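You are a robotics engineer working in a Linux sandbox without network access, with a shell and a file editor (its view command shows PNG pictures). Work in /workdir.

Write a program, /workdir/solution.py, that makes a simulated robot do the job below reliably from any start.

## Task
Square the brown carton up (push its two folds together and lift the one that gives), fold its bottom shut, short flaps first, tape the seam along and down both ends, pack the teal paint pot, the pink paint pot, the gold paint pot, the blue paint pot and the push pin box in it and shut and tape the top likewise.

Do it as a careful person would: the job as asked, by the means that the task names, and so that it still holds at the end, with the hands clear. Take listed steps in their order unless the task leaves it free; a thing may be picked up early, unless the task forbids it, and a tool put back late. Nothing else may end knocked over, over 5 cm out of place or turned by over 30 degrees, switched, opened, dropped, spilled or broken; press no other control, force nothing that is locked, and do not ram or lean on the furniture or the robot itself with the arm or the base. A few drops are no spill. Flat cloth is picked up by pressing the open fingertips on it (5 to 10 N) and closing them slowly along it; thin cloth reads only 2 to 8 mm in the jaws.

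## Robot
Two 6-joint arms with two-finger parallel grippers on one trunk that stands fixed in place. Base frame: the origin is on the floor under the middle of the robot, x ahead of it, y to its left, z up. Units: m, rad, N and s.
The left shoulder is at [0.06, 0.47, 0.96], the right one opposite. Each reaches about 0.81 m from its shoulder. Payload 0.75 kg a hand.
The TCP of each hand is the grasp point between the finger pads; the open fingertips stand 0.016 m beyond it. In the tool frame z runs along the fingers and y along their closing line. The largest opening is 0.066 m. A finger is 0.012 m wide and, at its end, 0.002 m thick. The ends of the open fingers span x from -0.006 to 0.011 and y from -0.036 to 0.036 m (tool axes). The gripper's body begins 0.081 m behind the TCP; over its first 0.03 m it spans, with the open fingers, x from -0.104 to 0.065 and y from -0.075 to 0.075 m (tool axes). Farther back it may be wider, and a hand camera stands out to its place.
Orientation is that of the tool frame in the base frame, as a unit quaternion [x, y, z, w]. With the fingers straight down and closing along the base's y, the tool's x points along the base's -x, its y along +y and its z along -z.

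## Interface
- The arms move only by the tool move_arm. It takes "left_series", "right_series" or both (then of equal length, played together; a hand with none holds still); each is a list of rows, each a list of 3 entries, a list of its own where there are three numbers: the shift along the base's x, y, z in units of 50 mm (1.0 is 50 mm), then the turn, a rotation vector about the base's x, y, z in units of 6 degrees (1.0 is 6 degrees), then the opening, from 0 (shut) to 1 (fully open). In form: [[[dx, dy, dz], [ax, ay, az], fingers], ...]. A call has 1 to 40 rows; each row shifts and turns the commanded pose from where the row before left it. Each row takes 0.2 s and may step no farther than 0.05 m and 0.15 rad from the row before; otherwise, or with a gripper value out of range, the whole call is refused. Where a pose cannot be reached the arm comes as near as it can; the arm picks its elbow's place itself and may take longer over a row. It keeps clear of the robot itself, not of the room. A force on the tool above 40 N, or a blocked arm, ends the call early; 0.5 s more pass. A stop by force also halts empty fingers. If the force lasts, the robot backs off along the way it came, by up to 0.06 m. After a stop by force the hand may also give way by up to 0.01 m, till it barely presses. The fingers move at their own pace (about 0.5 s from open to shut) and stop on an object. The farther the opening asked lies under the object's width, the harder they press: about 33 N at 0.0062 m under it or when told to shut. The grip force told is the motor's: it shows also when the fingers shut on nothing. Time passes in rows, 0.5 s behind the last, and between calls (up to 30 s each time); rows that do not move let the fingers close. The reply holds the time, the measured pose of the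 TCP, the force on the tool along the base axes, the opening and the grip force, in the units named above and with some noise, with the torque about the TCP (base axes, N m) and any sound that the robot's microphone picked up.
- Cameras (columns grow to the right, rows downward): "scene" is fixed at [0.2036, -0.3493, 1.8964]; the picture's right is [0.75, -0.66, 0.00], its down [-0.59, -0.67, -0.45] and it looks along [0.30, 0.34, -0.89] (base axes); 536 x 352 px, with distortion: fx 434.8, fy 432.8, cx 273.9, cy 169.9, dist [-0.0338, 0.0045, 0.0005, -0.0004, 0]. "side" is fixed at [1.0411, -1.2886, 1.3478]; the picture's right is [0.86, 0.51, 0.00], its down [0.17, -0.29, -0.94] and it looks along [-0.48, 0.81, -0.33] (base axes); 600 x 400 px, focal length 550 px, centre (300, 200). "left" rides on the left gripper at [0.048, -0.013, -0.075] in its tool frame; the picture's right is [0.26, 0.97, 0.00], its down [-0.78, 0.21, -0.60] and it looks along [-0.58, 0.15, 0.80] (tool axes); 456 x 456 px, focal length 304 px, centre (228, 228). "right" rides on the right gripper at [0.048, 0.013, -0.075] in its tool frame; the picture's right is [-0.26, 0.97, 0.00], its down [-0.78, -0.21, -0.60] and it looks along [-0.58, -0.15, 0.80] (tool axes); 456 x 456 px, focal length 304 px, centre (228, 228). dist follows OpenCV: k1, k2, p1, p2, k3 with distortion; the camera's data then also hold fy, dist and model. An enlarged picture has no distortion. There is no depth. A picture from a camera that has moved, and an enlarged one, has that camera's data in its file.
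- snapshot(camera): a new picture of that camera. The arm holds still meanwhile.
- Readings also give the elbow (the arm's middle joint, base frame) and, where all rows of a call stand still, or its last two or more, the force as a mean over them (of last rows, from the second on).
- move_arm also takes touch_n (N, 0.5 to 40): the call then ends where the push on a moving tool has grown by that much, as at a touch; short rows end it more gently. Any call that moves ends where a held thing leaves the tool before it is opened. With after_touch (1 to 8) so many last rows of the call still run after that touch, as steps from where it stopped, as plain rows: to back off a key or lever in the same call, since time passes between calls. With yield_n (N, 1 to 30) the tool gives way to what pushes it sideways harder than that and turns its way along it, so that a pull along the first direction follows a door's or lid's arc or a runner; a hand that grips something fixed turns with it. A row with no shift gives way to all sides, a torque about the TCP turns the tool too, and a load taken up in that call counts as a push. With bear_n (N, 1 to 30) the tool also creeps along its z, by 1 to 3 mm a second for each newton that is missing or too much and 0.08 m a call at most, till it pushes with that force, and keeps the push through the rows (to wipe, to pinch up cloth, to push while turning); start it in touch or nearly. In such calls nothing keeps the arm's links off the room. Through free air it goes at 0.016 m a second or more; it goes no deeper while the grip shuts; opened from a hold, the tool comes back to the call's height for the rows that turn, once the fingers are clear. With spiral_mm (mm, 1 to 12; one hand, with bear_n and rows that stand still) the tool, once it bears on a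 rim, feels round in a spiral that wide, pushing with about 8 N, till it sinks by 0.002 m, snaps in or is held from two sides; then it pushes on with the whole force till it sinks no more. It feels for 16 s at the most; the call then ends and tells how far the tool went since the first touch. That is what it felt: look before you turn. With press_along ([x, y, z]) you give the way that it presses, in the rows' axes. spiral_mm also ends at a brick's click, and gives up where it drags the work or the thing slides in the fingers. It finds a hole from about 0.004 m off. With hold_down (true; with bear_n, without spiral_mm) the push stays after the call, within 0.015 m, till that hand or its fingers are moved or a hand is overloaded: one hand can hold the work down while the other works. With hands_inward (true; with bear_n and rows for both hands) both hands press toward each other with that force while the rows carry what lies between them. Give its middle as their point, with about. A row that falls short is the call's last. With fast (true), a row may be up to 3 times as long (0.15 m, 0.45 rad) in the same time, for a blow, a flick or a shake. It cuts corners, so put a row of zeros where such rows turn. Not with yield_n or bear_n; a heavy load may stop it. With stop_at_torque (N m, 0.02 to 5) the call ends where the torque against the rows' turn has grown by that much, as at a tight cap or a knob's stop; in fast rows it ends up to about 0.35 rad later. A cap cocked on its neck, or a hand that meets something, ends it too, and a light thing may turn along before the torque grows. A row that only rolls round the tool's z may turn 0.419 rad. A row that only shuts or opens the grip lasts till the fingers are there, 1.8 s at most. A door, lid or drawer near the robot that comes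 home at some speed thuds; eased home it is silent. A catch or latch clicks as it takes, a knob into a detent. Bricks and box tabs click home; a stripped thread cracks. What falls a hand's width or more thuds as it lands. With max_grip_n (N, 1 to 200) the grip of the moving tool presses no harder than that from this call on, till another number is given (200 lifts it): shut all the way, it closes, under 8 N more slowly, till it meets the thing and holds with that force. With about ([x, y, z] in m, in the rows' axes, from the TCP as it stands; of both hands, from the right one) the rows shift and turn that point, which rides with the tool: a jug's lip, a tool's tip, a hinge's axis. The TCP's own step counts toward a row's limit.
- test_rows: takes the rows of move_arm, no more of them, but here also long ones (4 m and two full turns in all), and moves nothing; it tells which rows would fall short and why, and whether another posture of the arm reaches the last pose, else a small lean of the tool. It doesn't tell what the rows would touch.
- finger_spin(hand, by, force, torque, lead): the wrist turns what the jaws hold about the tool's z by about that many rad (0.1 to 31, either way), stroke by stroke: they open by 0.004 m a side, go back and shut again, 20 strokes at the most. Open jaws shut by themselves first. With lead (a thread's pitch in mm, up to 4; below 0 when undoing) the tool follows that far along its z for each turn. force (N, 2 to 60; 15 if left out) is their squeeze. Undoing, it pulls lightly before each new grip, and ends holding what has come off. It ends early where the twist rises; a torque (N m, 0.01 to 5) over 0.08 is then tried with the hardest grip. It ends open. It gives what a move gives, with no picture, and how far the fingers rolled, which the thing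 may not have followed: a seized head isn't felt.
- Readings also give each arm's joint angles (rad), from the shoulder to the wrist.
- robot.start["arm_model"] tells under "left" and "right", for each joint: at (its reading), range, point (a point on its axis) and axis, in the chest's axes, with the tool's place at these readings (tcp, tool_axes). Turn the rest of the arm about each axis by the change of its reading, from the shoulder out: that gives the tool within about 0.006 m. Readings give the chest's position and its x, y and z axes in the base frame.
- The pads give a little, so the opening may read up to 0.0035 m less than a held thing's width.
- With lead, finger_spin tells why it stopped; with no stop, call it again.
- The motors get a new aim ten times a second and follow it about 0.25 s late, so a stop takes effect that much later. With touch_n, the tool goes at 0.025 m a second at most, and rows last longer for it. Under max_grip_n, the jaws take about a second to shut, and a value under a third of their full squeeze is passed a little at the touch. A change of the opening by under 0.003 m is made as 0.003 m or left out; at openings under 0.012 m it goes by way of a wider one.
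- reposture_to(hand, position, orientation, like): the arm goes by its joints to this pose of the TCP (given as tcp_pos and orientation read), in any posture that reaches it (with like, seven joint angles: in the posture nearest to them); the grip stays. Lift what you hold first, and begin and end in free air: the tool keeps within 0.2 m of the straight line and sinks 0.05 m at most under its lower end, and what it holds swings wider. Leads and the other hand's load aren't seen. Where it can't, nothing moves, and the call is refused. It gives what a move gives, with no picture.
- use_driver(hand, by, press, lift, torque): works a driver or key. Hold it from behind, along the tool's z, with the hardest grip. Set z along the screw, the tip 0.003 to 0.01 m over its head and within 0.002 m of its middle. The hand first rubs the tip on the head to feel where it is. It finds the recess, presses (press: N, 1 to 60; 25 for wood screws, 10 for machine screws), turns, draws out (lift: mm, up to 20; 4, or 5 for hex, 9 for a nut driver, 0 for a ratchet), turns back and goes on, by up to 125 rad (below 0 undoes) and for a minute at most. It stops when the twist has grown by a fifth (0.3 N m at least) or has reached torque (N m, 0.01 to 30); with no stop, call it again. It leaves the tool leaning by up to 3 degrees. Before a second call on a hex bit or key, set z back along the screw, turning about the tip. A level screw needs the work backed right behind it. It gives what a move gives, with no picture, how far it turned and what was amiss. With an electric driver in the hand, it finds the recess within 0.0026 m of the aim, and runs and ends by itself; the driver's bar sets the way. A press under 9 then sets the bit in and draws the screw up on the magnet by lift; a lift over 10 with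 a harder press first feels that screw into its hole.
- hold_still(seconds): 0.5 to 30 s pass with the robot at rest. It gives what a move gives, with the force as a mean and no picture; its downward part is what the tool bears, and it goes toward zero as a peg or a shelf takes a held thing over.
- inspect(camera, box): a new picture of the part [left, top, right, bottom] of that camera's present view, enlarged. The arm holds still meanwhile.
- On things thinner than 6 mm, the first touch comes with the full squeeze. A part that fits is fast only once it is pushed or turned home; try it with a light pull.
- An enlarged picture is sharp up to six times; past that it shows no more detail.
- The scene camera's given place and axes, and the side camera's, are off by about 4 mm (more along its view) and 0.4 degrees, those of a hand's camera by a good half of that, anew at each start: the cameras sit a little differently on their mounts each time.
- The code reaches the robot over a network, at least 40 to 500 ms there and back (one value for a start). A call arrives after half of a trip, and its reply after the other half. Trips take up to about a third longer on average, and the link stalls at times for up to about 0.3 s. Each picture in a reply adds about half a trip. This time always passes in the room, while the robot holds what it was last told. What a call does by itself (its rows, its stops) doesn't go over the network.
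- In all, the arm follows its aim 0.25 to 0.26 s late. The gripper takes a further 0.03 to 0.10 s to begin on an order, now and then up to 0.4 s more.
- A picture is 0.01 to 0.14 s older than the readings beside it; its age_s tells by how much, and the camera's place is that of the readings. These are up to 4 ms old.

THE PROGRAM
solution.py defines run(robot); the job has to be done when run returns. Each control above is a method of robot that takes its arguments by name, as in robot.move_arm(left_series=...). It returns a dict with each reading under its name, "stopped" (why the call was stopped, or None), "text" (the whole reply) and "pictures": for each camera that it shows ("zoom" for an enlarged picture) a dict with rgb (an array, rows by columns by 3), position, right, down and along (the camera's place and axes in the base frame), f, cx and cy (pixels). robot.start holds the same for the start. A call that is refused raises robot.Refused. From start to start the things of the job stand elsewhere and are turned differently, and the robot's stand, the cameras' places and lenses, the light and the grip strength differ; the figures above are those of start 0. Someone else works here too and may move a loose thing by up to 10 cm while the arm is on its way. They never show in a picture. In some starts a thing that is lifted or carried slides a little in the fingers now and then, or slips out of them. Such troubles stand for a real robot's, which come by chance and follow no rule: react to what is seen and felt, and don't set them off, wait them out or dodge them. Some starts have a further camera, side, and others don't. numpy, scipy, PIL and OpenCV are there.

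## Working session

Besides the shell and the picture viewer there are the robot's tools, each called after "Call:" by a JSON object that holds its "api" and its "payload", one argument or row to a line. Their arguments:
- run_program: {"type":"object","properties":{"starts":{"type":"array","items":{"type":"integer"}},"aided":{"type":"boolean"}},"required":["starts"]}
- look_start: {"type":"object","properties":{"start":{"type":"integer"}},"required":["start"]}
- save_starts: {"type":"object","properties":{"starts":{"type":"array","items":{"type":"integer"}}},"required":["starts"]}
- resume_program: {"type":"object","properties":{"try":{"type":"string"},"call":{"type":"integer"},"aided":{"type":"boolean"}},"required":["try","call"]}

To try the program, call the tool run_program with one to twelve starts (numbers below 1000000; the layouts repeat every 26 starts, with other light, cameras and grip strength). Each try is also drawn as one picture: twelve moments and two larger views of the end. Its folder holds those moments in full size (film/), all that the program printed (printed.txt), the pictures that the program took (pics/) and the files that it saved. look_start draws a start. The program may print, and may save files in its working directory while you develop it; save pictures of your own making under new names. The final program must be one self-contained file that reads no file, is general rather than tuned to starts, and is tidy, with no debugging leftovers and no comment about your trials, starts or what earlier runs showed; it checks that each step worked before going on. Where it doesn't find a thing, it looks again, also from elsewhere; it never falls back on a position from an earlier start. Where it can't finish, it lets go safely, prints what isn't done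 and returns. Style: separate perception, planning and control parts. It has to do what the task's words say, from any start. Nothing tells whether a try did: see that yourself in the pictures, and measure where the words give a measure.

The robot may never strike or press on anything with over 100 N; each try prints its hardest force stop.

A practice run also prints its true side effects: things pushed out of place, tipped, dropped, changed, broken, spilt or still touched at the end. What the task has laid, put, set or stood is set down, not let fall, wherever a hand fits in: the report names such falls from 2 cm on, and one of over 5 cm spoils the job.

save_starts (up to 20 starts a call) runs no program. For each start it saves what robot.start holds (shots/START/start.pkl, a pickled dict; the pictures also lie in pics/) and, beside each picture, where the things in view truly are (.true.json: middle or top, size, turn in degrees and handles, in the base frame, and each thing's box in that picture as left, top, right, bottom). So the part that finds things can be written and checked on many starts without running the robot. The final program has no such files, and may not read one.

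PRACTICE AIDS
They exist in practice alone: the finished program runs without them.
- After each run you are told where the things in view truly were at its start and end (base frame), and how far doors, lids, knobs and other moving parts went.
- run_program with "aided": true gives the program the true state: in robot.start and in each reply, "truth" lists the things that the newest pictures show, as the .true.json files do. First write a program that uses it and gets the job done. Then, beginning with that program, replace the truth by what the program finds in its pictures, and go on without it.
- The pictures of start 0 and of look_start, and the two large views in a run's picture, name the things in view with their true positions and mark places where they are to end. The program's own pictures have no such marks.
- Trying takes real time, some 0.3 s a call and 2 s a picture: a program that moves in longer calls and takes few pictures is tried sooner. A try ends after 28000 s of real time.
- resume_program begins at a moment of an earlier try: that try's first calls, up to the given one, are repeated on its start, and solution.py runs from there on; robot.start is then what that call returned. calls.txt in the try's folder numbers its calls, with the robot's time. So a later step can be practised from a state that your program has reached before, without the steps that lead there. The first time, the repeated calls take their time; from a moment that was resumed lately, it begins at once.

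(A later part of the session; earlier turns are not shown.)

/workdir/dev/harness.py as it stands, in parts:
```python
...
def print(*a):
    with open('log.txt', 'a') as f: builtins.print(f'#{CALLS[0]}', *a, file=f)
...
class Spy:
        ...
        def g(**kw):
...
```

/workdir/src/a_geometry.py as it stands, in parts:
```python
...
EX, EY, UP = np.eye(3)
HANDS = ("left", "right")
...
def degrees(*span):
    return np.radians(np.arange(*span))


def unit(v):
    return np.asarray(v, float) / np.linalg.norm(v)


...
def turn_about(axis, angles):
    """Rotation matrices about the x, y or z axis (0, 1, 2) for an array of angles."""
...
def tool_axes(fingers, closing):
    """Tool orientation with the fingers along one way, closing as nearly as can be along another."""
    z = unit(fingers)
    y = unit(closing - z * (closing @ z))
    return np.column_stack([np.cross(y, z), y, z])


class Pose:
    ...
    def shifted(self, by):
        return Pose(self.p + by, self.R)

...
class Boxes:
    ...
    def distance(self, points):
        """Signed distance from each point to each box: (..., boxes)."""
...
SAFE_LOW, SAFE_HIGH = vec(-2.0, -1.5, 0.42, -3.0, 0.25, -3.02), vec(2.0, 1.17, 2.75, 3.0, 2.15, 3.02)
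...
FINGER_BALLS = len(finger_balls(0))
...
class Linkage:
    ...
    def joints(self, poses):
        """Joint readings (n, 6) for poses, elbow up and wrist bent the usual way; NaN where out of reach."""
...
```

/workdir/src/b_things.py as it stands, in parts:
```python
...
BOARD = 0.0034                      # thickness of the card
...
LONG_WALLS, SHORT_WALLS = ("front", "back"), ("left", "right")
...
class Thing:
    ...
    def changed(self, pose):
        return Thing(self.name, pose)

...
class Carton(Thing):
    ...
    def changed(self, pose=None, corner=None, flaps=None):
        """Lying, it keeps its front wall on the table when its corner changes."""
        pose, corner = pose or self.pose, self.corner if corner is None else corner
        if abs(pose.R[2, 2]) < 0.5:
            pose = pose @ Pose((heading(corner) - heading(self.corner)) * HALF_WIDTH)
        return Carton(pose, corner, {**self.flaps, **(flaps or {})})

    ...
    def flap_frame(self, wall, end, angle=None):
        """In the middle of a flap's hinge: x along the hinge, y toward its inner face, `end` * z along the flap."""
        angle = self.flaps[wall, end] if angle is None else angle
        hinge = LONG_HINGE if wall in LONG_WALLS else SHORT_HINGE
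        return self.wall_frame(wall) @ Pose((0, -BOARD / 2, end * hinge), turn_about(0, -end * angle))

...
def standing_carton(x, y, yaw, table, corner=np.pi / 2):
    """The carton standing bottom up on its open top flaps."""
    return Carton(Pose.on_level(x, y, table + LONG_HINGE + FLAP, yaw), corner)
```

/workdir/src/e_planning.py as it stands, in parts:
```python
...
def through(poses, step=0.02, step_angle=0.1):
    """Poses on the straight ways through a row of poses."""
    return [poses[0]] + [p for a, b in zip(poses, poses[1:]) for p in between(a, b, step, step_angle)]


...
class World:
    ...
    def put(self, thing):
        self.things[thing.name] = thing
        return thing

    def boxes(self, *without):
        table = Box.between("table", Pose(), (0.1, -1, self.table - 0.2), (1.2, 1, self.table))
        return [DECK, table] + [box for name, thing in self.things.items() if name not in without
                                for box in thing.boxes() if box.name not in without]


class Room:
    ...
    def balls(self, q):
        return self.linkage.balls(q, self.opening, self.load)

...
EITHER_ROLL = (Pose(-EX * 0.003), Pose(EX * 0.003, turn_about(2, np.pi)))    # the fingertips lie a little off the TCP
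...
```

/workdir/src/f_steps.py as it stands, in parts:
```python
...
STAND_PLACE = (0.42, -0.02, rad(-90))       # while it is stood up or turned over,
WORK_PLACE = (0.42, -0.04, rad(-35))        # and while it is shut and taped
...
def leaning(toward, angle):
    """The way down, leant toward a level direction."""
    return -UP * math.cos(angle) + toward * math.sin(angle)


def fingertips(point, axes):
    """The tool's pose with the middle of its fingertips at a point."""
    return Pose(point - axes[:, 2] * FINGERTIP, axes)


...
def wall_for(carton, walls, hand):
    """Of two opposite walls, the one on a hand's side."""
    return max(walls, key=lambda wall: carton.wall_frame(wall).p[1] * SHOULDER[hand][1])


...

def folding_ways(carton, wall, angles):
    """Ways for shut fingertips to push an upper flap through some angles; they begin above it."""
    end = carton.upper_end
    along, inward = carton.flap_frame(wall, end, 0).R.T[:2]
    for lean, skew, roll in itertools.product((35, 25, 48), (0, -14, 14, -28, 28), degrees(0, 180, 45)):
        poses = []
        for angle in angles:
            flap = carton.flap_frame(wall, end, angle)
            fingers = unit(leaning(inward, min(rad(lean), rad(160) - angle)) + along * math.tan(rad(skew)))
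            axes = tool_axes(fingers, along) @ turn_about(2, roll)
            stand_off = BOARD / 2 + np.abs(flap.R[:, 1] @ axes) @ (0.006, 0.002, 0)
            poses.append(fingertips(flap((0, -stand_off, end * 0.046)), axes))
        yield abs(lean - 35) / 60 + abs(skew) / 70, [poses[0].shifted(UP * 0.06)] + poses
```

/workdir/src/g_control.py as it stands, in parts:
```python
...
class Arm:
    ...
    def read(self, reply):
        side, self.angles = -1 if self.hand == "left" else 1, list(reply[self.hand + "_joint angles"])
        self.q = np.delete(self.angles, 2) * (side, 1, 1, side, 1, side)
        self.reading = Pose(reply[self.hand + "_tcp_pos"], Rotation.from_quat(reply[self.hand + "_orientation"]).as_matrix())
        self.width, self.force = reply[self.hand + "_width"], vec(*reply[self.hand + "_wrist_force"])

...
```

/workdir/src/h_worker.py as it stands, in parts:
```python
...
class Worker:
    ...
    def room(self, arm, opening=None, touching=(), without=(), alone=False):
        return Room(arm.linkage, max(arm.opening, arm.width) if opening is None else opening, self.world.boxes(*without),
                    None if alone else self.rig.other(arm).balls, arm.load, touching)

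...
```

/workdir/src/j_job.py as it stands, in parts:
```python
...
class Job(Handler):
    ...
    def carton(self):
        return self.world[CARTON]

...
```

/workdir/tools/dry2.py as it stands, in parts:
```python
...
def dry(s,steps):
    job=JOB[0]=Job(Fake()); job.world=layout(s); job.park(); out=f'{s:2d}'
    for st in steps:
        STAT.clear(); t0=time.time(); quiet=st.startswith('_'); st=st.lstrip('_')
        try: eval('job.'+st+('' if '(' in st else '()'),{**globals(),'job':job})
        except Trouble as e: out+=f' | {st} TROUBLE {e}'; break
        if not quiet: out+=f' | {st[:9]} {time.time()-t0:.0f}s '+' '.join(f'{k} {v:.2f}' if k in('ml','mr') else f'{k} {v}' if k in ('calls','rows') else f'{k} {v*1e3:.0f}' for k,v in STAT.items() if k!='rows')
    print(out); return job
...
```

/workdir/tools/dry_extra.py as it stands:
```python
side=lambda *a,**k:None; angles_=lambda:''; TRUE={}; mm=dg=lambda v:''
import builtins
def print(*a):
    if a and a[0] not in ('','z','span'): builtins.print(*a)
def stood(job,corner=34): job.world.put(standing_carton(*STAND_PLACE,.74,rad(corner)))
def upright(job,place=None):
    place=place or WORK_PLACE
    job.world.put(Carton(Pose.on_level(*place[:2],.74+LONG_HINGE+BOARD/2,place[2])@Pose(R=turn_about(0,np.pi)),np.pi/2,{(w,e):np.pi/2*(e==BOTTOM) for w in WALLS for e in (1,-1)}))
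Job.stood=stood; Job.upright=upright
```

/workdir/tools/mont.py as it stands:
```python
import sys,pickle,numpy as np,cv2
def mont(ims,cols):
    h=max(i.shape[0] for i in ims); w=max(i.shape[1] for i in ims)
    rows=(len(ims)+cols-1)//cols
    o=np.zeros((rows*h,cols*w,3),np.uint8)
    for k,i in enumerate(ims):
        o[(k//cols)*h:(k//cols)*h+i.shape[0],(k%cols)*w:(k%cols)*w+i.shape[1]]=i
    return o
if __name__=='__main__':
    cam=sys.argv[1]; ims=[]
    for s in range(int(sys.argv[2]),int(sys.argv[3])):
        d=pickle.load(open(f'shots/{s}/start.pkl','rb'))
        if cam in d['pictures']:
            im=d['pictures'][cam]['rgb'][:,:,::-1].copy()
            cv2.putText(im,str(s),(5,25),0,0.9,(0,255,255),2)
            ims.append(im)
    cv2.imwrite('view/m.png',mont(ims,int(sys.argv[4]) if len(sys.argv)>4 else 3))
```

```bash
cd /workdir; cat src/c_vision.py src/d_finding.py
```

```text
# ======================================================================================
# Perception: pictures, and fitting models to their edges
# ======================================================================================

TABLE_RGB = vec(0.505, 0.563, 0.636)
DARK = 0.13                         # darker pixels tell nothing
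COLOURS = {  # hue, how far it may stray, least and most saturation, least brightness
    "card": (33, 14, 0.24, 0.85, 0.10), "tape": (29, 12, 0.53, 1.0, 0.15), "red": (2, 12, 0.40, 1.0, 0.18),
    "hub": (3, 12, 0.42, 1.0, 0.18), "teal": (183, 16, 0.45, 1.0, 0.25), "pink": (330, 20, 0.33, 1.0, 0.30),
    "gold": (47, 13, 0.50, 1.0, 0.35), "blue": (214, 14, 0.47, 1.0, 0.25), "purple": (275, 38, 0.14, 1.0, 0.12),
    "table": (213, 25, 0.11, 0.42, 0.15), "print": (35, 30, 0.0, 0.9, 0.15), "paper": (0, 200, -1, 0.11, 0.3)}


def likeness(rgb, colour):
    """How much pixels (RGB, 0 to 1) look like a named colour, from 0 to 1."""
    hue, stray, palest, deepest, darkest = COLOURS[colour]
    hsv = cv2.cvtColor(np.float32(rgb).reshape(-1, 1, 3), cv2.COLOR_RGB2HSV).reshape(rgb.shape)
    off = np.abs((hsv[..., 0] - hue + 180) % 360 - 180)
    margins = ((stray - off) / 6, (hsv[..., 1] - palest) / 0.08, (deepest - hsv[..., 1]) / 0.08 + (deepest == 1),
               (hsv[..., 2] - darkest) / 0.05)
    like = np.clip(np.minimum.reduce(margins) + 0.5, 0, 1)
    return np.maximum(like, likeness(rgb, "paper")) if colour == "print" else like


class View:
    """A picture with its camera (x right, y down, z ahead), and the balls of the robot that hide parts of it."""

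    def __init__(self, picture, pose, hiding=(np.zeros((0, 3)), np.zeros(0)), gain=1.0):
        self.rgb = cv2.GaussianBlur(np.float32(picture["rgb"] / 255 * gain), (0, 0), 0.8)
        self.pose, self.hiding = pose, hiding
        self.focal, self.centre = picture["f"], vec(picture["cx"], picture["cy"]) - 0.5
        self.size = vec(*self.rgb.shape[1::-1])

    def project(self, points, pose=None):
        """Pixel places and depths."""
        local = (pose or self.pose).inverse()(points)
        return self.centre + self.focal * local[..., :2] / np.maximum(local[..., 2:], 1e-4), local[..., 2]

    def rays(self, pixels, pose=None):
        flat = (np.asarray(pixels, float) - self.centre) / self.focal
        return np.concatenate([flat, np.ones_like(flat[..., :1])], -1) @ (pose or self.pose).R.T

    def at_height(self, pixels, z):
        rays = self.rays(pixels)
        return self.pose.p + rays * (z - self.pose.p[2]) / rays[..., 2:]

    def colours_at(self, pixels):
        grid = np.float32(pixels).reshape(-1, pixels.shape[-2], 2)
        return cv2.remap(self.rgb, grid, None, cv2.INTER_LINEAR).reshape(pixels.shape[:-1] + (3,))

    def shows(self, points, pose=None, border=3):
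        """Which points lie in the picture and are not hidden by the robot."""
        pixels, depth = self.project(points, pose)
        seen = (depth > 0.02) & np.all((pixels > border) & (pixels < self.size - 1 - border), -1)
        way, balls = self.rays(pixels) * depth[..., None], self.hiding[0] - self.pose.p
        length = np.linalg.norm(way, axis=-1, keepdims=True)
        along = (way / length) @ balls.T
        aside = (balls ** 2).sum(-1) - along ** 2
        return seen & ~np.any((along > 0) & (along < length) & (aside < self.hiding[1] ** 2), -1)


def prism_edges(corners):
    """The edges of a prism of half height 1 over a polygon: their ends and the normals of the faces beside them."""
    following = np.roll(corners, -1, 0)
    sides = np.c_[following[:, 1] - corners[:, 1], corners[:, 0] - following[:, 0], np.zeros(len(corners))]
    edges = []
    for a, b, side, before in zip(corners, following, sides, np.roll(sides, 1, 0)):
        edges += [((*a, z), (*b, z), side, UP * z) for z in (-1, 1)] + [((*a, -1), (*a, 1), side, before)]
    return np.array(edges, float).transpose(1, 0, 2)


CUBOID_EDGES = prism_edges(np.array([(1, 1), (-1, 1), (-1, -1), (1, -1)]))
DRUM_EDGES = prism_edges(np.array([(math.cos(a), math.sin(a)) for a in np.arange(32) * np.pi / 16]))


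class Outline:
    """Points on the visible outlines of coloured boxes, each with the way out of its box in the picture."""

    def __init__(self, view, camera, boxes, spacing=9.0):
        found = [self.of_box(view, camera, box, spacing) + (i,) for i, box in enumerate(boxes.list) if box.colour]
        local, along = (np.vstack([f[k] for f in found]) for k in (0, 1))
        index = np.concatenate([np.full(len(f[0]), f[2]) for f in found])
        points = np.einsum("nij,nj->ni", boxes.R[index], local) + boxes.p[index]
        outward = np.cross(along, points - camera.p)
        outward *= np.sign(np.einsum("ni,ni->n", outward, points - boxes.p[index]))[:, None]
        normal = (outward @ camera.R)[:, :2]
        normal /= np.linalg.norm(normal, axis=1, keepdims=True) + 1e-12
        pixels, depth = view.project(points, camera)
        hidden = boxes.pierced(camera.p, points)
        hidden[np.arange(len(index)), index] = np.inf
        keep = view.shows(points, camera) & ((1 - hidden.min(1)) * depth < 0.001)
        beyond = boxes.pierced(camera.p, camera.p + view.rays(pixels + 2.5 * normal, camera) * depth[:, None])
        behind, step = beyond.argmin(1), (beyond.min(1) - 1) * depth
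        colours = np.array([box.colour or "" for box in boxes.list])
        inner = np.isfinite(step) & (colours[behind] == colours[index])
        faces = np.einsum("bij,bj->bi", boxes.R, np.eye(3)[boxes.half.argmin(1)])
        flush = np.abs(np.einsum("ni,ni->n", faces[behind], faces[index])) > 0.9
        keep &= ~(inner & flush & (step < 0.012))
        keep &= view.colours_at(pixels + 3 * normal).max(-1) > DARK
        self.local, self.index, self.normal, self.inner = local[keep], index[keep], normal[keep], inner[keep]
        self.pixels, self.depth, self.colour = pixels[keep], depth[keep], colours[index[keep]]

    @staticmethod
    def of_box(view, camera, box, spacing):
        a, b, one, other = DRUM_EDGES if box.drum else CUBOID_EDGES
        eye = box.pose.inverse()(camera.p) / box.half
        rim = (((eye - a) * one).sum(1) > 0) != (((eye - a) * other).sum(1) > 0)
        a, b = a[rim] * box.half, b[rim] * box.half
        step = max(spacing * np.linalg.norm(box.pose.p - camera.p) / view.focal, 0.003)
        counts = np.maximum(np.round(np.linalg.norm(b - a, axis=1) / step).astype(int), int(box.drum))
        edge = np.repeat(np.arange(len(a)), counts)
        share = (np.arange(len(edge)) - np.repeat(np.cumsum(counts) - counts, counts) + 0.5) / counts[edge]
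        return a[edge] + (b - a)[edge] * share[:, None], (b - a)[edge] @ box.pose.R.T

    def points(self, boxes):
        return np.einsum("nij,nj->ni", boxes.R[self.index], self.local) + boxes.p[self.index]

    def search(self, view, reach):
        """The likeliest edge within `reach` pixels of each point: how far outward it lies, and how clear it is."""
        offsets = np.arange(-math.ceil(reach.max()) - 4, math.ceil(reach.max()) + 5)
        along = self.normal[:, ::-1] * (-1, 1)
        line = self.pixels[:, None] + offsets[:, None] * self.normal[:, None]
        profile = sum(view.colours_at(line + k * along[:, None]) for k in (-2, 0, 2)) / 3
        like = np.zeros(profile.shape[:2])
        for colour in set(self.colour):
            like[self.colour == colour] = likeness(profile[self.colour == colour], colour)
        change = np.linalg.norm(profile[:, 2:] - profile[:, :-2], axis=-1)[:, 2:-2]
        inside, outside = like[:, :-6], like[:, 6:]
        brightness = profile.max(-1)
        fits = np.where(self.inner[:, None], inside * outside, inside * (1 - outside) * (brightness[:, 6:] > DARK))
        clear = fits * np.minimum(change / (0.25 * brightness[:, 3:-3] + 0.02), 1 + change)
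        offsets = offsets[3:-3]
        inside_picture = np.all((line[:, 3:-3] > 3) & (line[:, 3:-3] < view.size - 4), -1)
        peak = (change[:, 1:-1] >= change[:, :-2]) & (change[:, 1:-1] > change[:, 2:]) & inside_picture[:, 1:-1]
        near = np.exp(-(offsets[1:-1] / reach[:, None]) ** 2) * (np.abs(offsets[1:-1]) <= reach[:, None])
        score = peak * clear[:, 1:-1] * near
        rows, best = np.arange(len(score)), score.argmax(1) + 1
        low, top, high = (change[rows, best + k] for k in (-1, 0, 1))
        shift = np.clip(0.5 * (high - low) / (2 * top - low - high + 1e-9), -0.5, 0.5)
        return offsets[best] + shift, np.minimum(clear[rows, best], 1) * (score.max(1) > 0.05)


class Fit:
    """The numbers of a model that make its outline lie on the edges in some views.

    `model(x)` gives the boxes and the pose of each view's camera; `spread` tells how far each number may be off.
    """

    def __init__(self, views, model, guess, spread, rounds=7):
        guess, spread = np.array(guess, float), np.array(spread, float)
        self.x, doubt = guess.copy(), np.diag(spread ** 2)
        for _ in range(rounds):
            slopes, offsets, clear, widths, grain, inner = self.measure(views, model, spread, doubt)
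            self.seen = len(offsets)
            step = np.zeros(len(guess))
            for narrowing in (1.0, 0.6, 0.35, 0.2, 0.12, 0.0):
                scale = np.maximum(widths * narrowing, 0.8 * grain)
                weight = clear * np.where(inner, 0.3, 1) / (1 + ((offsets - slopes @ step) / scale) ** 2) ** 2 / scale ** 2
                self.knowledge = slopes.T @ (slopes * weight[:, None]) / 6
                step = np.linalg.solve(self.knowledge + np.diag(spread ** -2.0),
                                       slopes.T @ (weight * offsets) / 6 + (guess - self.x) / spread ** 2)
            self.x += step
            self.doubt = np.linalg.inv(self.knowledge + np.diag(spread ** -2.0))
            doubt = doubt * 0.3 + self.doubt
        close = (np.abs(offsets - slopes @ step) < 2 * grain) & (clear > 0.15)
        self.matched = int(close.sum())
        self.share = float(close[~inner].sum() / max((~inner).sum(), 1))

    def measure(self, views, model, spread, doubt):
        boxes, cameras = model(self.x)
        nudged = [model(self.x + nudge) for nudge in np.diag(spread * 1e-3)]
        columns = [(np.zeros((0, len(spread))), *np.zeros((4, 0)), np.zeros(0, bool))]
        for k, view in enumerate(views):
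            outline = Outline(view, cameras[k], boxes)
            if not len(outline.index):
                continue
            moved = np.array([view.project(outline.points(b), c[k])[0] - outline.pixels for b, c in nudged])
            slopes = np.einsum("pni,ni->np", moved, outline.normal) / (spread * 1e-3)
            grain = np.clip(0.001 * view.focal / outline.depth, 1, 8)
            widths = np.clip(np.sqrt(np.einsum("np,pq,nq->n", slopes, doubt, slopes)), 1.5 * grain, 35)
            columns.append((slopes, *outline.search(view, 2 * widths + 1), widths, grain, outline.inner))
        return (np.concatenate(column) for column in zip(*columns))


# ======================================================================================
# Perception: finding and measuring things
# ======================================================================================

def level_grid(low, high, z, cell):
    x, y = np.meshgrid(*(np.arange(a, b + cell / 2, cell) for a, b in zip(low, high)), indexing="ij")
    return np.stack([x, y, np.full_like(x, z)], -1)


def white_balance(view):
    """The gains that give the table top its true colour in a camera's pictures, if this one shows enough of it."""
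    points = level_grid((0.3, -0.5), (0.7, 0.5), USUAL_TABLE, 0.01)
    rgb = view.colours_at(view.project(points)[0])
    hue, saturation, brightness = np.moveaxis(cv2.cvtColor(rgb, cv2.COLOR_RGB2HSV), -1, 0)
    bluish = view.shows(points) & (np.abs(hue - 210) < 40) & (saturation > 0.04) & (saturation < 0.55) & (brightness > 0.25)
    return TABLE_RGB / np.median(rgb[bluish], 0) if bluish.sum() > 60 else None


def best_match(view, thing, middle, reach, angles):
    """The thing, slid to within reach (x, y) of a middle and turned by one of the angles, that best matches a picture.

    Also gives how well the poorest of its colours matches, from 0 to 1.
    """
    thing = thing.slid(*(middle - thing.pose.p[:2]), 0)
    boxes = Boxes(thing.boxes())
    z = np.mean([box.pose.p[2] + np.abs(box.pose.R[2]) @ box.half / 2 for box in boxes.list if box.colour])
    size = (np.linalg.norm(boxes.p - thing.pose.p, axis=1) + np.linalg.norm(boxes.half, axis=1)).max()
    cell = max(0.003, size / 45)
    edge = cell * math.ceil(size / cell + 6)
    patch, field = (level_grid(middle - half, middle + half, z, cell) for half in (edge, edge + reach))
    rgb = view.colours_at(view.project(field)[0])
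    likes = {colour: likeness(rgb, colour) for colour in {box.colour for box in boxes.list} - {None}}
    trials = []
    for angle in angles:
        boxes = Boxes(thing.slid(0, 0, angle).boxes())
        hits = boxes.pierced(view.pose.p, patch)
        anything = np.isfinite(hits.min(-1))
        matches = []
        for colour, like in likes.items():
            inside = anything & np.array([box.colour == colour for box in boxes.list])[hits.argmin(-1)]
            rim = (cv2.dilate(np.uint8(inside), np.ones((9, 9), np.uint8)) > 0) & ~anything
            stencil = np.float32(inside / max(inside.sum(), 1) - rim / max(rim.sum(), 1))
            matches.append(cv2.matchTemplate(like, stencil, cv2.TM_CCORR))
        total = sum(matches)
        at = np.unravel_index(total.argmax(), total.shape)
        trials.append((total[at], thing.slid(*(cell * vec(*at) - reach), angle), min(float(match[at]) for match in matches)))
    return max(trials, key=lambda trial: trial[0])[1:]


def locate(view, thing, middle, reach, angles):
    """Like best_match; the search is repeated close by, as a thing's look depends on its place."""
    thing, _ = best_match(view, thing, vec(*middle), vec(*reach), angles)
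    thing, _ = best_match(view, thing, thing.pose.p[:2], vec(0.06, 0.06), vec(*angles) - angles[len(angles) // 2])
    return best_match(view, thing, thing.pose.p[:2], vec(0.02, 0.02), (0, -0.04, 0.04)[:len(angles)])


def measure(views, thing, around, pose_spread, corner=0.0, flaps=None):
    """Fits a thing to pictures. The spreads tell how far its pose (six numbers), corner and flaps may be off.

    Gives the thing and its Fit. The boxes `around` may hide parts of it.
    """
    flaps = flaps or {}
    spread = np.r_[pose_spread, corner, list(flaps.values())]
    free = spread > 0
    plain = [Box(box.name, box.pose, box.half, None, box.drum) for box in around]

    def varied(x):
        change = np.zeros(len(spread))
        change[free] = x
        if not free[6:].any():
            return thing.changed(thing.pose.moved(change[:6]))
        return thing.changed(thing.pose.moved(change[:6]), thing.corner + change[6],
                             {flap: thing.flaps[flap] + by for flap, by in zip(flaps, change[7:])})

    fit = Fit(views, lambda x: (Boxes(varied(x).boxes() + plain), [view.pose for view in views]), np.zeros(free.sum()), spread[free])
    return varied(fit.x), fit


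def bare_table(view, spots):
    """Which of some spots have table top all round them."""
    points = spots[:, None] + level_grid((-0.04, -0.04), (0.04, 0.04), 0, 0.01).reshape(-1, 3)
    like = likeness(view.colours_at(view.project(points)[0]), "table")
    return (like * view.shows(points)).mean(1) > 0.75


def calibrate(carton, table, scene, shots):
    """Fits the flat carton, the table's height and the errors of the scene camera and of both arms to pictures.

    Each shot is a hand's view with that hand, its joint readings and the camera's pose in the tool frame.
    """
    front = carton.wall_frame("front")

    def parts(x):
        return flat_carton(*x[:4]), x[3], x[4:10], {"left": Linkage("left", x[10:25]), "right": Linkage("right", x[25:40])}

    def model(x):
        flat, _, scene_error, linkages = parts(x)
        cameras = [linkages[hand].pose(q) @ mount.moved(linkages[hand].camera_error) for _, hand, q, mount in shots]
        return Boxes(flat.boxes()), [scene.pose.moved(scene_error)] + cameras

    fit = Fit([scene] + [shot[0] for shot in shots], model, np.r_[front.p[:2], front.yaw, table, np.zeros(36)],
              np.r_[0.012, 0.012, 0.03, 0.01, [0.004] * 3, [0.007] * 3, Linkage.DOUBT, Linkage.DOUBT], rounds=11)
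    return parts(fit.x), fit
```

```bash
cd /workdir; cat tools/dv.py; cat > tools/why.py <<'EOF'
def why(room, ways, rolls=EITHER_ROLL, top=8):
    out=[]; nt=0; n=0
    for k,((cost,poses),roll) in enumerate(itertools.product(list(ways),rolls)):
        n+=1
        way=[p@roll for p in poses]; q=room.linkage.joints(through(way,.025,.2))
        jm=np.minimum(q-SAFE_LOW,SAFE_HIGH-q)
        if np.isnan(q).any(): continue
        m,r=room.balls(q); g=room.boxes.distance(m)-r[:,None]; g[...,:FINGER_BALLS+len(room.load),room.touched]=np.inf
        i=np.unravel_index(g.argmin(),g.shape); b=i[1]-FINGER_BALLS-len(room.load)
        j=np.unravel_index(jm.argmin(),jm.shape); jump=np.abs(np.diff(q,axis=0)).max()
        out.append((min(g.min()/.02,jm.min()/.25,1 if jump<2.5 else -1),f'#{k} cost {cost:.2f} jm {jm.min():.2f} q{j[1]} at {j[0]}/{len(q)} gap {g.min()*1e3:.0f} at {i[0]} ball {b} {room.boxes.list[i[2]].name} jump {jump:.1f}'))
    builtins.print(len(out),'of',n,'reachable')
    for s,t in sorted(out,reverse=True)[:top]: builtins.print('  ',t)
EOF
cat > /tmp/a.py <<'EOF'
import sys; sys.argv=['x']; __name__='x'
exec(open('/workdir/tools/dry2.py').read()); exec(open('/workdir/tools/why.py').read())
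job=dry(4,['_make_room'])
for place in [WORK_PLACE,STAND_PLACE,(.40,0,rad(-60))]:
  job.world.put(standing_carton(*place,.74))
  for hand in HANDS:
    arm=job.rig.arms[hand]; w=wall_for(job.carton,SHORT_WALLS,hand)
    builtins.print(place,hand,w)
    why(job.room(arm,0,SHORT_WALLS,[(w,1) for w in SHORT_WALLS],True),folding_ways(job.carton,w,np.linspace(rad(-18),rad(148),12)),top=4)
EOF
OMP_NUM_THREADS=1 python3 /tmp/a.py
```

```text
"""helpers for offline work with the sources"""
import sys,pickle,json,glob,time,os
sys.path.insert(0,'/workdir/tools')
from mont import mont
for f in sorted(glob.glob('/workdir/src/*.py')): exec(compile(open(f).read(),f,'exec'))
np.set_printoptions(precision=3,suppress=True,linewidth=200)
campose=camera_pose
def truths(s):
    T={}
    for f in glob.glob(f'/workdir/shots/{s}/pics/*.true.json'):
        for t in json.load(open(f))['things']: T[t['name']]=t
    return T
def drawfit(view,cam,boxes,im=None,gain=1.2):
    im=np.clip(view.rgb[...,::-1]*255*gain,0,255).astype('uint8').copy() if im is None else im
    o=Outline(view,cam,boxes)
    if len(o.index):
        off,cl=o.search(view,np.full(len(o.index),4.))
        for p,i,d,c in zip(o.pixels,o.inner,off,cl):
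            cv2.circle(im,tuple(int(round(v*8)) for v in p),10,((255,128,0) if i else (0,255,0)) if abs(d)<2 and c>.15 else (0,0,255),-1,cv2.LINE_AA,3)
    return im
def layout(s):
    D=pickle.load(open('/workdir/view/worlds.pkl','rb'))[s]; w=World()
    for n,(x,y,a) in D.items():
        w.put(flat_carton(x,y,a,.74) if n==CARTON else Thing(n,Pose.on_level(x,y,.74+GUN_MIDDLE*(n==GUN),a)))
    return w
LAYOUTS=list(range(14))+[20]
LK={h:Linkage(h) for h in HANDS}
 4
(0.42, -0.04, -0.6108652381980153) left left
120 of 120 reachable
   #63 cost 0.37 jm 0.38 q4 at 13/16 gap -1 at 13 ball 15 ('back', 1) jump 0.2
   #23 cost 0.20 jm 0.15 q4 at 12/16 gap -1 at 12 ball 15 ('back', 1) jump 0.2
   #83 cost 0.22 jm 0.19 q4 at 11/17 gap -2 at 16 ball 16 ('front', 1) jump 0.3
   #43 cost 0.17 jm 0.53 q1 at 15/16 gap -2 at 15 ball 16 ('front', 1) jump 0.2
(0.42, -0.04, -0.6108652381980153) right right
24 of 120 reachable
   #35 cost 0.40 jm 0.38 q2 at 0/16 gap -24 at 15 ball 12 ('front', 1) jump 0.1
   #115 cost 0.62 jm 0.30 q2 at 0/17 gap -24 at 16 ball 12 ('front', 1) jump 0.1
   #75 cost 0.57 jm 0.46 q2 at 0/16 gap -24 at 15 ball 12 ('front', 1) jump 0.1
   #77 cost 0.57 jm 0.46 q2 at 0/16 gap -24 at 15 ball 12 ('front', 1) jump 0.1
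(0.42, -0.02, -1.5707963267948966) left left
120 of 120 reachable
   #50 cost 0.37 jm 0.38 q4 at 13/16 gap -1 at 12 ball 15 ('front', 1) jump 0.1
   #10 cost 0.20 jm 0.24 q4 at 12/16 gap -1 at 12 ball 15 ('front', 1) jump 0.3
   #90 cost 0.42 jm 0.17 q4 at 12/17 gap -1 at 13 ball 15 ('front', 1) jump 0.4
   #23 cost 0.20 jm 0.01 q5 at 15/16 gap -1 at 14 ball 15 ('back', 1) jump 0.1
(0.42, -0.02, -1.5707963267948966) right right
120 of 120 reachable
   #50 cost 0.37 jm 0.09 q5 at 15/16 gap -1 at 15 ball 15 ('back', 1) jump 0.1
   #90 cost 0.42 jm 0.09 q5 at 16/17 gap -1 at 13 ball 15 ('back', 1) jump 0.2
   #63 cost 0.37 jm 0.34 q4 at 13/16 gap -1 at 12 ball 15 ('front', 1) jump 0.2
   #23 cost 0.20 jm 0.23 q4 at 12/16 gap -1 at 15 ball 15 ('front', 1) jump 0.3
(0.4, 0, -1.0471975511965976) left left
120 of 120 reachable
   #10 cost 0.20 jm 0.14 q5 at 12/16 gap -1 at 12 ball 15 ('front', 1) jump 0.2
   #63 cost 0.37 jm 0.04 q5 at 13/16 gap -1 at 15 ball 15 ('back', 1) jump 0.1
   #50 cost 0.37 jm 0.36 q5 at 13/16 gap -1 at 13 ball 15 ('front', 1) jump 0.1
   #6 cost 0.00 jm 0.16 q4 at 12/16 gap -2 at 15 ball 18 ('back', 1) jump 0.2
(0.4, 0, -1.0471975511965976) right right
72 of 120 reachable
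   #63 cost 0.37 jm 0.60 q1 at 15/16 gap -1 at 12 ball 15 ('front', 1) jump 0.2
   #23 cost 0.20 jm 0.60 q1 at 15/16 gap -1 at 15 ball 15 ('front', 1) jump 0.2
   #103 cost 0.42 jm 0.60 q1 at 11/17 gap -1 at 16 ball 15 ('front', 1) jump 0.2
   #43 cost 0.17 jm 0.30 q2 at 0/16 gap -2 at 15 ball 16 ('back', 1) jump 0.1
```

```bash
cd /workdir; python3 - <<'EOF'
s=open('src/f_steps.py').read()
i=s.index('def folding_ways')
s=s[:i]+'''def folding_ways(carton, wall, angles):
    """Ways for shut fingertips to push an upper flap through some angles; they begin above it."""
    end = carton.upper_end
    along, inward = carton.flap_frame(wall, end, 0).R.T[:2]
    flaps = [carton.flap_frame(wall, end, angle) for angle in angles]
    for lean, skew, roll, aside in itertools.product((30, 18, 45), (0, -14, 14, -28, 28), degrees(0, 180, 45), (0, -0.02, 0.02)):
        poses = []
        for angle, flap in zip(angles, flaps):
            fingers = unit(leaning(inward, min(rad(lean), rad(160) - angle)) + along * math.tan(rad(skew)))
            axes = tool_axes(fingers, along) @ turn_about(2, roll)
            stand_off = BOARD / 2 + np.abs(flap.R[:, 1] @ axes) @ (0.006, 0.002, 0)
            poses.append(fingertips(flap((aside, -stand_off, end * 0.044)), axes))
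        yield abs(lean - 30) / 60 + abs(skew) / 70 + abs(aside) * 10, [poses[0].shifted(UP * 0.06)] + poses
'''
open('src/f_steps.py','w').write(s)
EOF
cat > /tmp/a.py <<'EOF'
import sys; sys.argv=['x']; __name__='x'
exec(open('/workdir/tools/dry2.py').read()); exec(open('/workdir/tools/why.py').read())
job=dry(4,['_make_room'])
for place in [WORK_PLACE,(.40,-.04,rad(-35)),(.40,-.04,rad(-45)),(.40,-.02,rad(-55)),STAND_PLACE]:
  for walls,deep in ((SHORT_WALLS,148),(LONG_WALLS,122)):
    job.world.put(standing_carton(*place,.74))
    if walls==LONG_WALLS: job.world.put(job.carton.changed(flaps={(w,1):rad(88) for w in SHORT_WALLS}))
    for hand in HANDS:
        arm=job.rig.arms[hand]; w=wall_for(job.carton,walls,hand)
        builtins.print(np.round(place[:2],2),round(math.degrees(place[2])),hand,w,end=' ')
        why(job.room(arm,0,walls,[(w,1) for w in SHORT_WALLS+walls],True),folding_ways(job.carton,w,np.linspace(rad(-18),rad(deep),12)),top=1)
EOF
OMP_NUM_THREADS=1 python3 /tmp/a.py; sed -n 1,60p dev/e24.py
```

```text
 4
[ 0.42 -0.04] -35 left left 360 of 360 reachable
   #257 cost 0.45 jm 0.26 q4 at 11/17 gap 9 at 16 ball 18 ('front', 1) jump 0.3
[ 0.42 -0.04] -35 right right 84 of 360 reachable
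   #359 cost 0.85 jm 0.05 q2 at 0/17 gap -6 at 16 ball 12 ('front', 1) jump 0.1
[ 0.42 -0.04] -35 left back 142 of 360 reachable
   #95 cost 0.60 jm 0.36 q4 at 14/15 gap 32 at 14 ball -9 left jump 0.1
[ 0.42 -0.04] -35 right front 360 of 360 reachable
   #99 cost 0.60 jm 0.56 q4 at 14/15 gap 24 at 14 ball 11 front jump 0.1
[ 0.4  -0.04] -35 left left 360 of 360 reachable
   #257 cost 0.45 jm 0.28 q4 at 11/17 gap 9 at 16 ball 18 ('front', 1) jump 0.3
[ 0.4  -0.04] -35 right right 108 of 360 reachable
   #187 cost 0.40 jm 0.08 q2 at 0/15 gap -1 at 13 ball 15 ('front', 1) jump 0.1
[ 0.4  -0.04] -35 left back 163 of 360 reachable
   #95 cost 0.60 jm 0.32 q4 at 14/15 gap 32 at 14 ball -9 left jump 0.1
[ 0.4  -0.04] -35 right front 360 of 360 reachable
   #99 cost 0.60 jm 0.58 q4 at 14/15 gap 24 at 14 ball 11 front jump 0.1
[ 0.4  -0.04] -45 left left 360 of 360 reachable
   #14 cost 0.20 jm 0.34 q4 at 12/16 gap 9 at 15 ball 16 ('back', 1) jump 0.2
[ 0.4  -0.04] -45 right right 168 of 360 reachable
   #71 cost 0.40 jm 0.27 q2 at 0/16 gap 7 at 15 ball 5 ('back', 1) jump 0.1
[ 0.4  -0.04] -45 left back 117 of 360 reachable
   #95 cost 0.60 jm 0.49 q4 at 14/15 gap 32 at 14 ball -9 left jump 0.1
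[ 0.4  -0.04] -45 right front 360 of 360 reachable
   #99 cost 0.60 jm 0.70 q1 at 14/15 gap 24 at 14 ball 11 front jump 0.0
[ 0.4  -0.02] -55 left left 360 of 360 reachable
   #17 cost 0.20 jm 0.30 q4 at 12/16 gap 9 at 15 ball 18 ('front', 1) jump 0.2
[ 0.4  -0.02] -55 right right 203 of 360 reachable
   #71 cost 0.40 jm 0.55 q1 at 13/16 gap 7 at 15 ball 5 ('back', 1) jump 0.2
[ 0.4  -0.02] -55 left back 83 of 360 reachable
   #95 cost 0.60 jm 0.58 q1 at 3/15 gap 32 at 14 ball -9 left jump 0.1
[ 0.4  -0.02] -55 right front 360 of 360 reachable
   #99 cost 0.60 jm 0.55 q1 at 14/15 gap 24 at 14 ball 11 front jump 0.0
[ 0.42 -0.02] -90 left left 331 of 360 reachable
   #17 cost 0.20 jm 0.30 q5 at 3/16 gap 9 at 15 ball 18 ('front', 1) jump 0.2
[ 0.42 -0.02] -90 right right 360 of 360 reachable
   #257 cost 0.45 jm 0.58 q4 at 12/17 gap 9 at 16 ball 18 ('back', 1) jump 0.2
[ 0.42 -0.02] -90 left front 240 of 360 reachable
   #9 cost 0.20 jm 0.51 q1 at 14/15 gap 46 at 14 ball 15 front jump 0.1
[ 0.42 -0.02] -90 right front 304 of 360 reachable
   #9 cost 0.20 jm 0.53 q1 at 14/15 gap 46 at 14 ball 15 front jump 0.1
def run(robot):
    b=Bot(robot,('041',152,20))
    c=A([.387,.005,.914]); L=Rz(rad(3))[:,0]; W=np.cross(Z,L)
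    def pose(s,a,r,lean,off=0):
        R=tool(-Z-s*W*np.tan(rad(lean)),x=-s*W)
        d=Z*np.cos(rad(a))-s*W*np.sin(rad(a)); n=Z*np.sin(rad(a))+s*W*np.cos(rad(a))
        return tip(c+s*W*.077+d*r+n*(.004+off)-ex*.004,R),R,0
    def up(p,h): return (p[0]+Z*h,p[1],p[2])
    b.goq('left',*up(pose(1,38,.05,35,.03),.04),branch=1)
    b.goq('right',*up(pose(-1,38,.05,35,.03),.04),branch=1)
    b.go2([pose(1,38,.05,35,.015)],[pose(-1,38,.05,35,.015)])
    for a in (50,70,90,110,125):
        b.go2([pose(1,a,.05,35)],[pose(-1,a,.05,35)],v=.01); b.angles()
    b.r.hold_still(seconds=3)
    b.go2([pose(1,80,.05,35),pose(1,50,.05,35,.02),up(pose(1,50,.05,35,.02),.03)],[pose(-1,80,.05,35),pose(-1,50,.05,35,.02),up(pose(-1,50,.05,35,.02),.03)]); b.angles()
    b.goq('right',A([.38,-.44,.95]),tool(-Z,y=ey),1,branch=1)
    b.snap('scene'); b.truth('carton','wall')
    t=b.T['left wall']['centre']; u=b.T['right wall']['centre']; c=(A(t)+u)/2; c[2]=.914; L=unit(A(u)-t); W=np.cross(Z,L)
    RL=tool(-Z+L*np.tan(rad(25)),y=W); p=c-L*.055
    b.goq('left',tip(p+Z*.08,RL),RL,1,branch=1)
    b.go('left',(tip(p+Z*.05,RL),),v=.01); e=b.p['left']-b.cmd['left'][0]; e[2]=0; p=p-e
    for h in (.03,.01,-.01,-.025):
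        b.go('left',(tip(p+Z*h,RL),),v=.01); b.angles()
    b.zoom('side',c,.22); b.zoom('scene',c,.2)
    b.truth('carton','wall')
    b.snap('scene'); b.truth('gun')
    pickgun(b); inhand(b); b.angles()
```

```bash
cd /workdir; grep -n "^def \|^class " dev/lib0.py; sed -n '/^def pickgun3/,/^def [a-z]*(/p' dev/lib0.py; sed -n '/^class Gun/,/^def /p' dev/lib0.py; cat dev/e34.py dev/e35.py dev/e36.py; ls dev
```

```text
7:def print(*a):
9:def unit(v): v=A(v,float); return v/np.linalg.norm(v)
10:def rv(v): return Rot.from_rotvec(v).as_matrix()
11:def logR(R): return Rot.from_matrix(R).as_rotvec()
12:def Rx(a): return rv([a,0,0])
13:def Ry(a): return rv([0,a,0])
14:def Rz(a): return rv([0,0,a])
16:def tool(z,y=None,x=None):
25:def canon(h,q7):
28:def uncanon(h,q):
31:def fk(h,q,full=False):
37:def wrap(a): return (a+np.pi)%(2*np.pi)-np.pi
38:def ik(h,p,R):
55:class Count:
64:class Bot:
167:def cframe(b):
172:def tip(p,R): return p-R[:,2]*.016
174:def gunframe(t):
178:def gunpose(roller,m,phi):
183:def pickgun(b):
193:def guntrue(b,G0=None):
202:def inhand(b,say=True):
207:def gunG(m,phi):
210:def gp(b,roller,m,phi):
215:def track(h,poses,branch=1):
223:def report(h,poses):
228:def bestflip(h,poses,branch=1):
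235:def box(b,top=.914):
239:class Gun:
250:def inplane(h,p,beta,y):
252:def pickgun2(b,beta=30,gx=-.046):
261:def pickgun3(b,beta=35,gx=-.046):
278:def seam(s,h=.109,r=.012):
288:def rollerat(g):
291:def stroke(g,ss,psi,press=.022,look=()):
def pickgun3(b,beta=35,gx=-.046):
    c,G=gunframe(b.TT['red tape gun']); p=c+G@A([gx,-.0176,-.014]); R=G@G2T
    for k in (0,1,-1,2,-2,3,-3,4,-4):
        Q=rv(G[:,0]*rad(k))@R
        qs=[ik('right',p+Z*h,Q) for h in (0,.06,.12,.2)]
        if all(qs) and all(abs(q[0][5])<3.02 and q[0][5]*qs[0][0][5]>0 for q in qs): R=Q; print('lean',k,qs[0][0]); break
    b.goq('right',p+[0,0,.12],R,.8,branch=1)
    b.go('right',(p+[0,0,.04],R))
    e=b.p['right']-b.cmd['right'][0]; e[2]=0; p=p-e
    b.go('right',(p-[0,0,.018],R),v=.008)
    b.go('right',(None,None,0),max_grip_n=10); p=b.p['right']
    nose=p+G@A([.19,0,-.016])
    b.go('right',*[(nose+rv(G[:,1]*rad(a))@(p-nose)+Z*.012,R) for a in np.linspace(0,beta,8)],v=.012)
    b.snap('side'); inhand(b)
    b.go('right',(None,None,0),(None,None,0),(None,None,0),max_grip_n=200)
    b.go('right',(b.cmd['right'][0]+Z*.1,),v=.012)
    b.snap('side'); inhand(b)
def seam(s,h=.109,r=.012):
class Gun:
    def __init__(s,b):
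        s.b=b; b.snap('scene'); inhand(b); s.c,s.L,s.W=box(b); s.B=np.c_[s.L,s.W,Z]; s.e=np.zeros(3)
    def pose(s,l,z,psi,w=0):
        p,R=gp(s.b,s.c+s.L*l+Z*z+s.W*w,-s.L,psi); return p+s.e,R
    def to(s,*pts,v=.006,w=.08,**kw):
        s.b.go('right',*[s.pose(*p) for p in pts],v=v,w=w,**kw)
    def look(s,l=.08,z=0,r=.1,cam='side'):
        b=s.b; h=b.hold; b.zoom(cam,s.c+s.L*l+Z*z,r); r,G=inhand(b,False)
        print('    roller',((r-s.c)@s.B*1e3).round(0),'axis',(G[:,2]@s.B).round(2),'psi',round(deg(math.atan2(-G[:,0]@s.L,-G[2,0]))),'hold',(b.hold[0]*1e3).round(0),np.degrees(logR(b.hold[1]@G2T)).round(0),'carton',((box(b)[0]-s.c)@s.B*1e3).round(0)[:2],b.T['inside']['yaw']); b.hold=h
        return (r-s.c)@s.B
def inplane(h,p,beta,y):
def rep(g,tag):
    b=g.b; r=rollerat(g)
    print(f'  #{b.n} {tag} r',(r*1e3).round(0),'cmd',(g.u*1e3).round(0),'F',(b.F['right']@g.B).round(0),'w',round(b.w['right']*1e3,1),'q',np.degrees(b.q['right'][3:5]).round(0)); return r
def mv(g,tag,psi,l=None,z=None,dl=0,dz=0,v=.008):
    if l is not None: g.u[0]=l
    if z is not None: g.u[2]=z
    g.u+=[dl,0,dz]
    g.to((g.u[0],g.u[2],psi,g.u[1]),v=v,quiet=True); r=rep(g,tag); g.u[1]-=.7*(r[1]-g.w0); return r
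def run(robot):
    b=Bot(robot,('058',193,20))
    g=Gun(b); g.w0=.003; p,R=b.cmd['right']; G=R@b.hold[1].T; g.u=(p+G@(ROLLER-b.hold[0])-g.c)@g.B; rep(g,'start')
    mv(g,'wall',0,l=.121-.03,dz=.012); r=mv(g,'wall',0,l=.121-.045); g.look(.1)
    l0=r[0]
    while r[0]>l0-.018 and r[2]<.025:
        r=mv(g,'up',-2,dz=.012 if r[2]<-.015 else .005)
    g.look(.1); g.look(.05,cam='scene')
    r=mv(g,'down',-2,z=.012-.012); r=mv(g,'down',-2,z=.012-.022)
    g.look(.1)
    for i in range(8):
        if r[0]>.05: r=mv(g,'top',-4,dl=-.012)
    g.look(.1); g.look(.05,cam='scene'); b.angles()
def rep(g,tag):
    b=g.b; r=rollerat(g)
    print(f'  #{b.n} {tag} r',(r*1e3).round(0),'cmd',(g.u*1e3).round(0),'F',(b.F['right']@g.B).round(0),'w',round(b.w['right']*1e3,1),'q',np.degrees(b.q['right'][3:5]).round(0)); return r
def mv(g,tag,psi,l=None,z=None,dl=0,dz=0,v=.008):
    if l is not None: g.u[0]=l
    if z is not None: g.u[2]=z
    g.u+=[dl,0,dz]
    g.to((g.u[0],g.u[2],psi,g.u[1]),v=v,quiet=True); r=rep(g,tag); g.u[1]-=.7*(r[1]-g.w0); return r
def run(robot):
    b=Bot(robot,('062',213,20))
    g=Gun(b); g.w0=.003; p,R=b.cmd['right']; G=R@b.hold[1].T; g.u=(p+G@(ROLLER-b.hold[0])-g.c)@g.B; rep(g,'start')
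    R=tool(-Z*.72-g.W*.6+g.L*.3,x=-g.W); p=b.cmd['left'][0]
    b.go('left',(p+Z*.07,),(p+Z*.07+g.W*.1,)); b.snap('side'); b.angles(); s=g.c+g.W*.062+g.L*.0
    b.goq('left',tip(s+Z*.04,R),R,0,branch=1); b.go('left',(tip(s-Z*.03,R),),v=.01); g.look(0,r=.16); b.angles()
    psi=lambda l: np.interp(l,[-.1,-.05,.04],[-45,-30,-5])
    r=rep(g,'top')
    for i in range(25):
        if r[2]<-.002 or r[0]<-.125: break
        r=mv(g,'top',psi(r[0]),dl=-.015 if r[0]>-.075 else -.006)
        if i==5: g.look(-.05,r=.14)
    g.look(-.08,r=.14); g.look(-.05,cam='scene',r=.16); b.angles()
def rep(g,tag):
    b=g.b; r=rollerat(g)
    print(f'  #{b.n} {tag} r',(r*1e3).round(0),'cmd',(g.u*1e3).round(0),'F',(b.F['right']@g.B).round(0),'w',round(b.w['right']*1e3,1),'q',np.degrees(b.q['right'][3:5]).round(0)); return r
def mv(g,tag,psi,l=None,z=None,dl=0,dz=0,v=.008):
    if l is not None: g.u[0]=l
    if z is not None: g.u[2]=z
    g.u+=[dl,0,dz]
    g.to((g.u[0],g.u[2],psi,g.u[1]),v=v,quiet=True); r=rep(g,tag); g.u[1]-=.7*(r[1]-g.w0); return r
def run(robot):
    b=Bot(robot,('063',233,20))
    g=Gun(b); g.w0=.005; p,R=b.cmd['right']; G=R@b.hold[1].T; g.u=(p+G@(ROLLER-b.hold[0])-g.c)@g.B; rep(g,'start')
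    r=mv(g,'edge',-66,l=-.108,z=.004); g.look(-.1,-.02)
    for l in (-.1,-.09,-.08,-.07): r=mv(g,'press',-68,l=l,dz=-.002)
    g.look(-.1,-.02)
    for i in range(10):
        if r[2]<-.042: break
        r=mv(g,'wall',-68,dz=-.01)
    g.look(-.1,-.04)
    for psi in (-58,-48,-40,-33,-26):
        r=mv(g,'cut',psi,dz=.002); g.look(-.1,-.04)
    for i in range(3): r=mv(g,'off',psi,dl=-.04)
    g.look(-.1,-.04); g.look(-.05,cam='scene',r=.2); b.angles()
c1.py
e1.py
e10.py
e11.py
e12.py
e13.py
e14.py
e15.py
e16.py
e17.py
e18.py
e19.py
e2.py
e20.py
e21.py
e22.py
e23.py
e24.py
e25.py
e26.py
e27.py
e28.py
e29.py
e3.py
e30.py
e31.py
e32.py
e33.py
e34.py
e35.py
e36.py
e4.py
e5.py
e6.py
e7.py
e8.py
e9.py
harness.py
lib0.py
t1.py
t2.py
t3.py
t4.py
t5.py
t6.py
```

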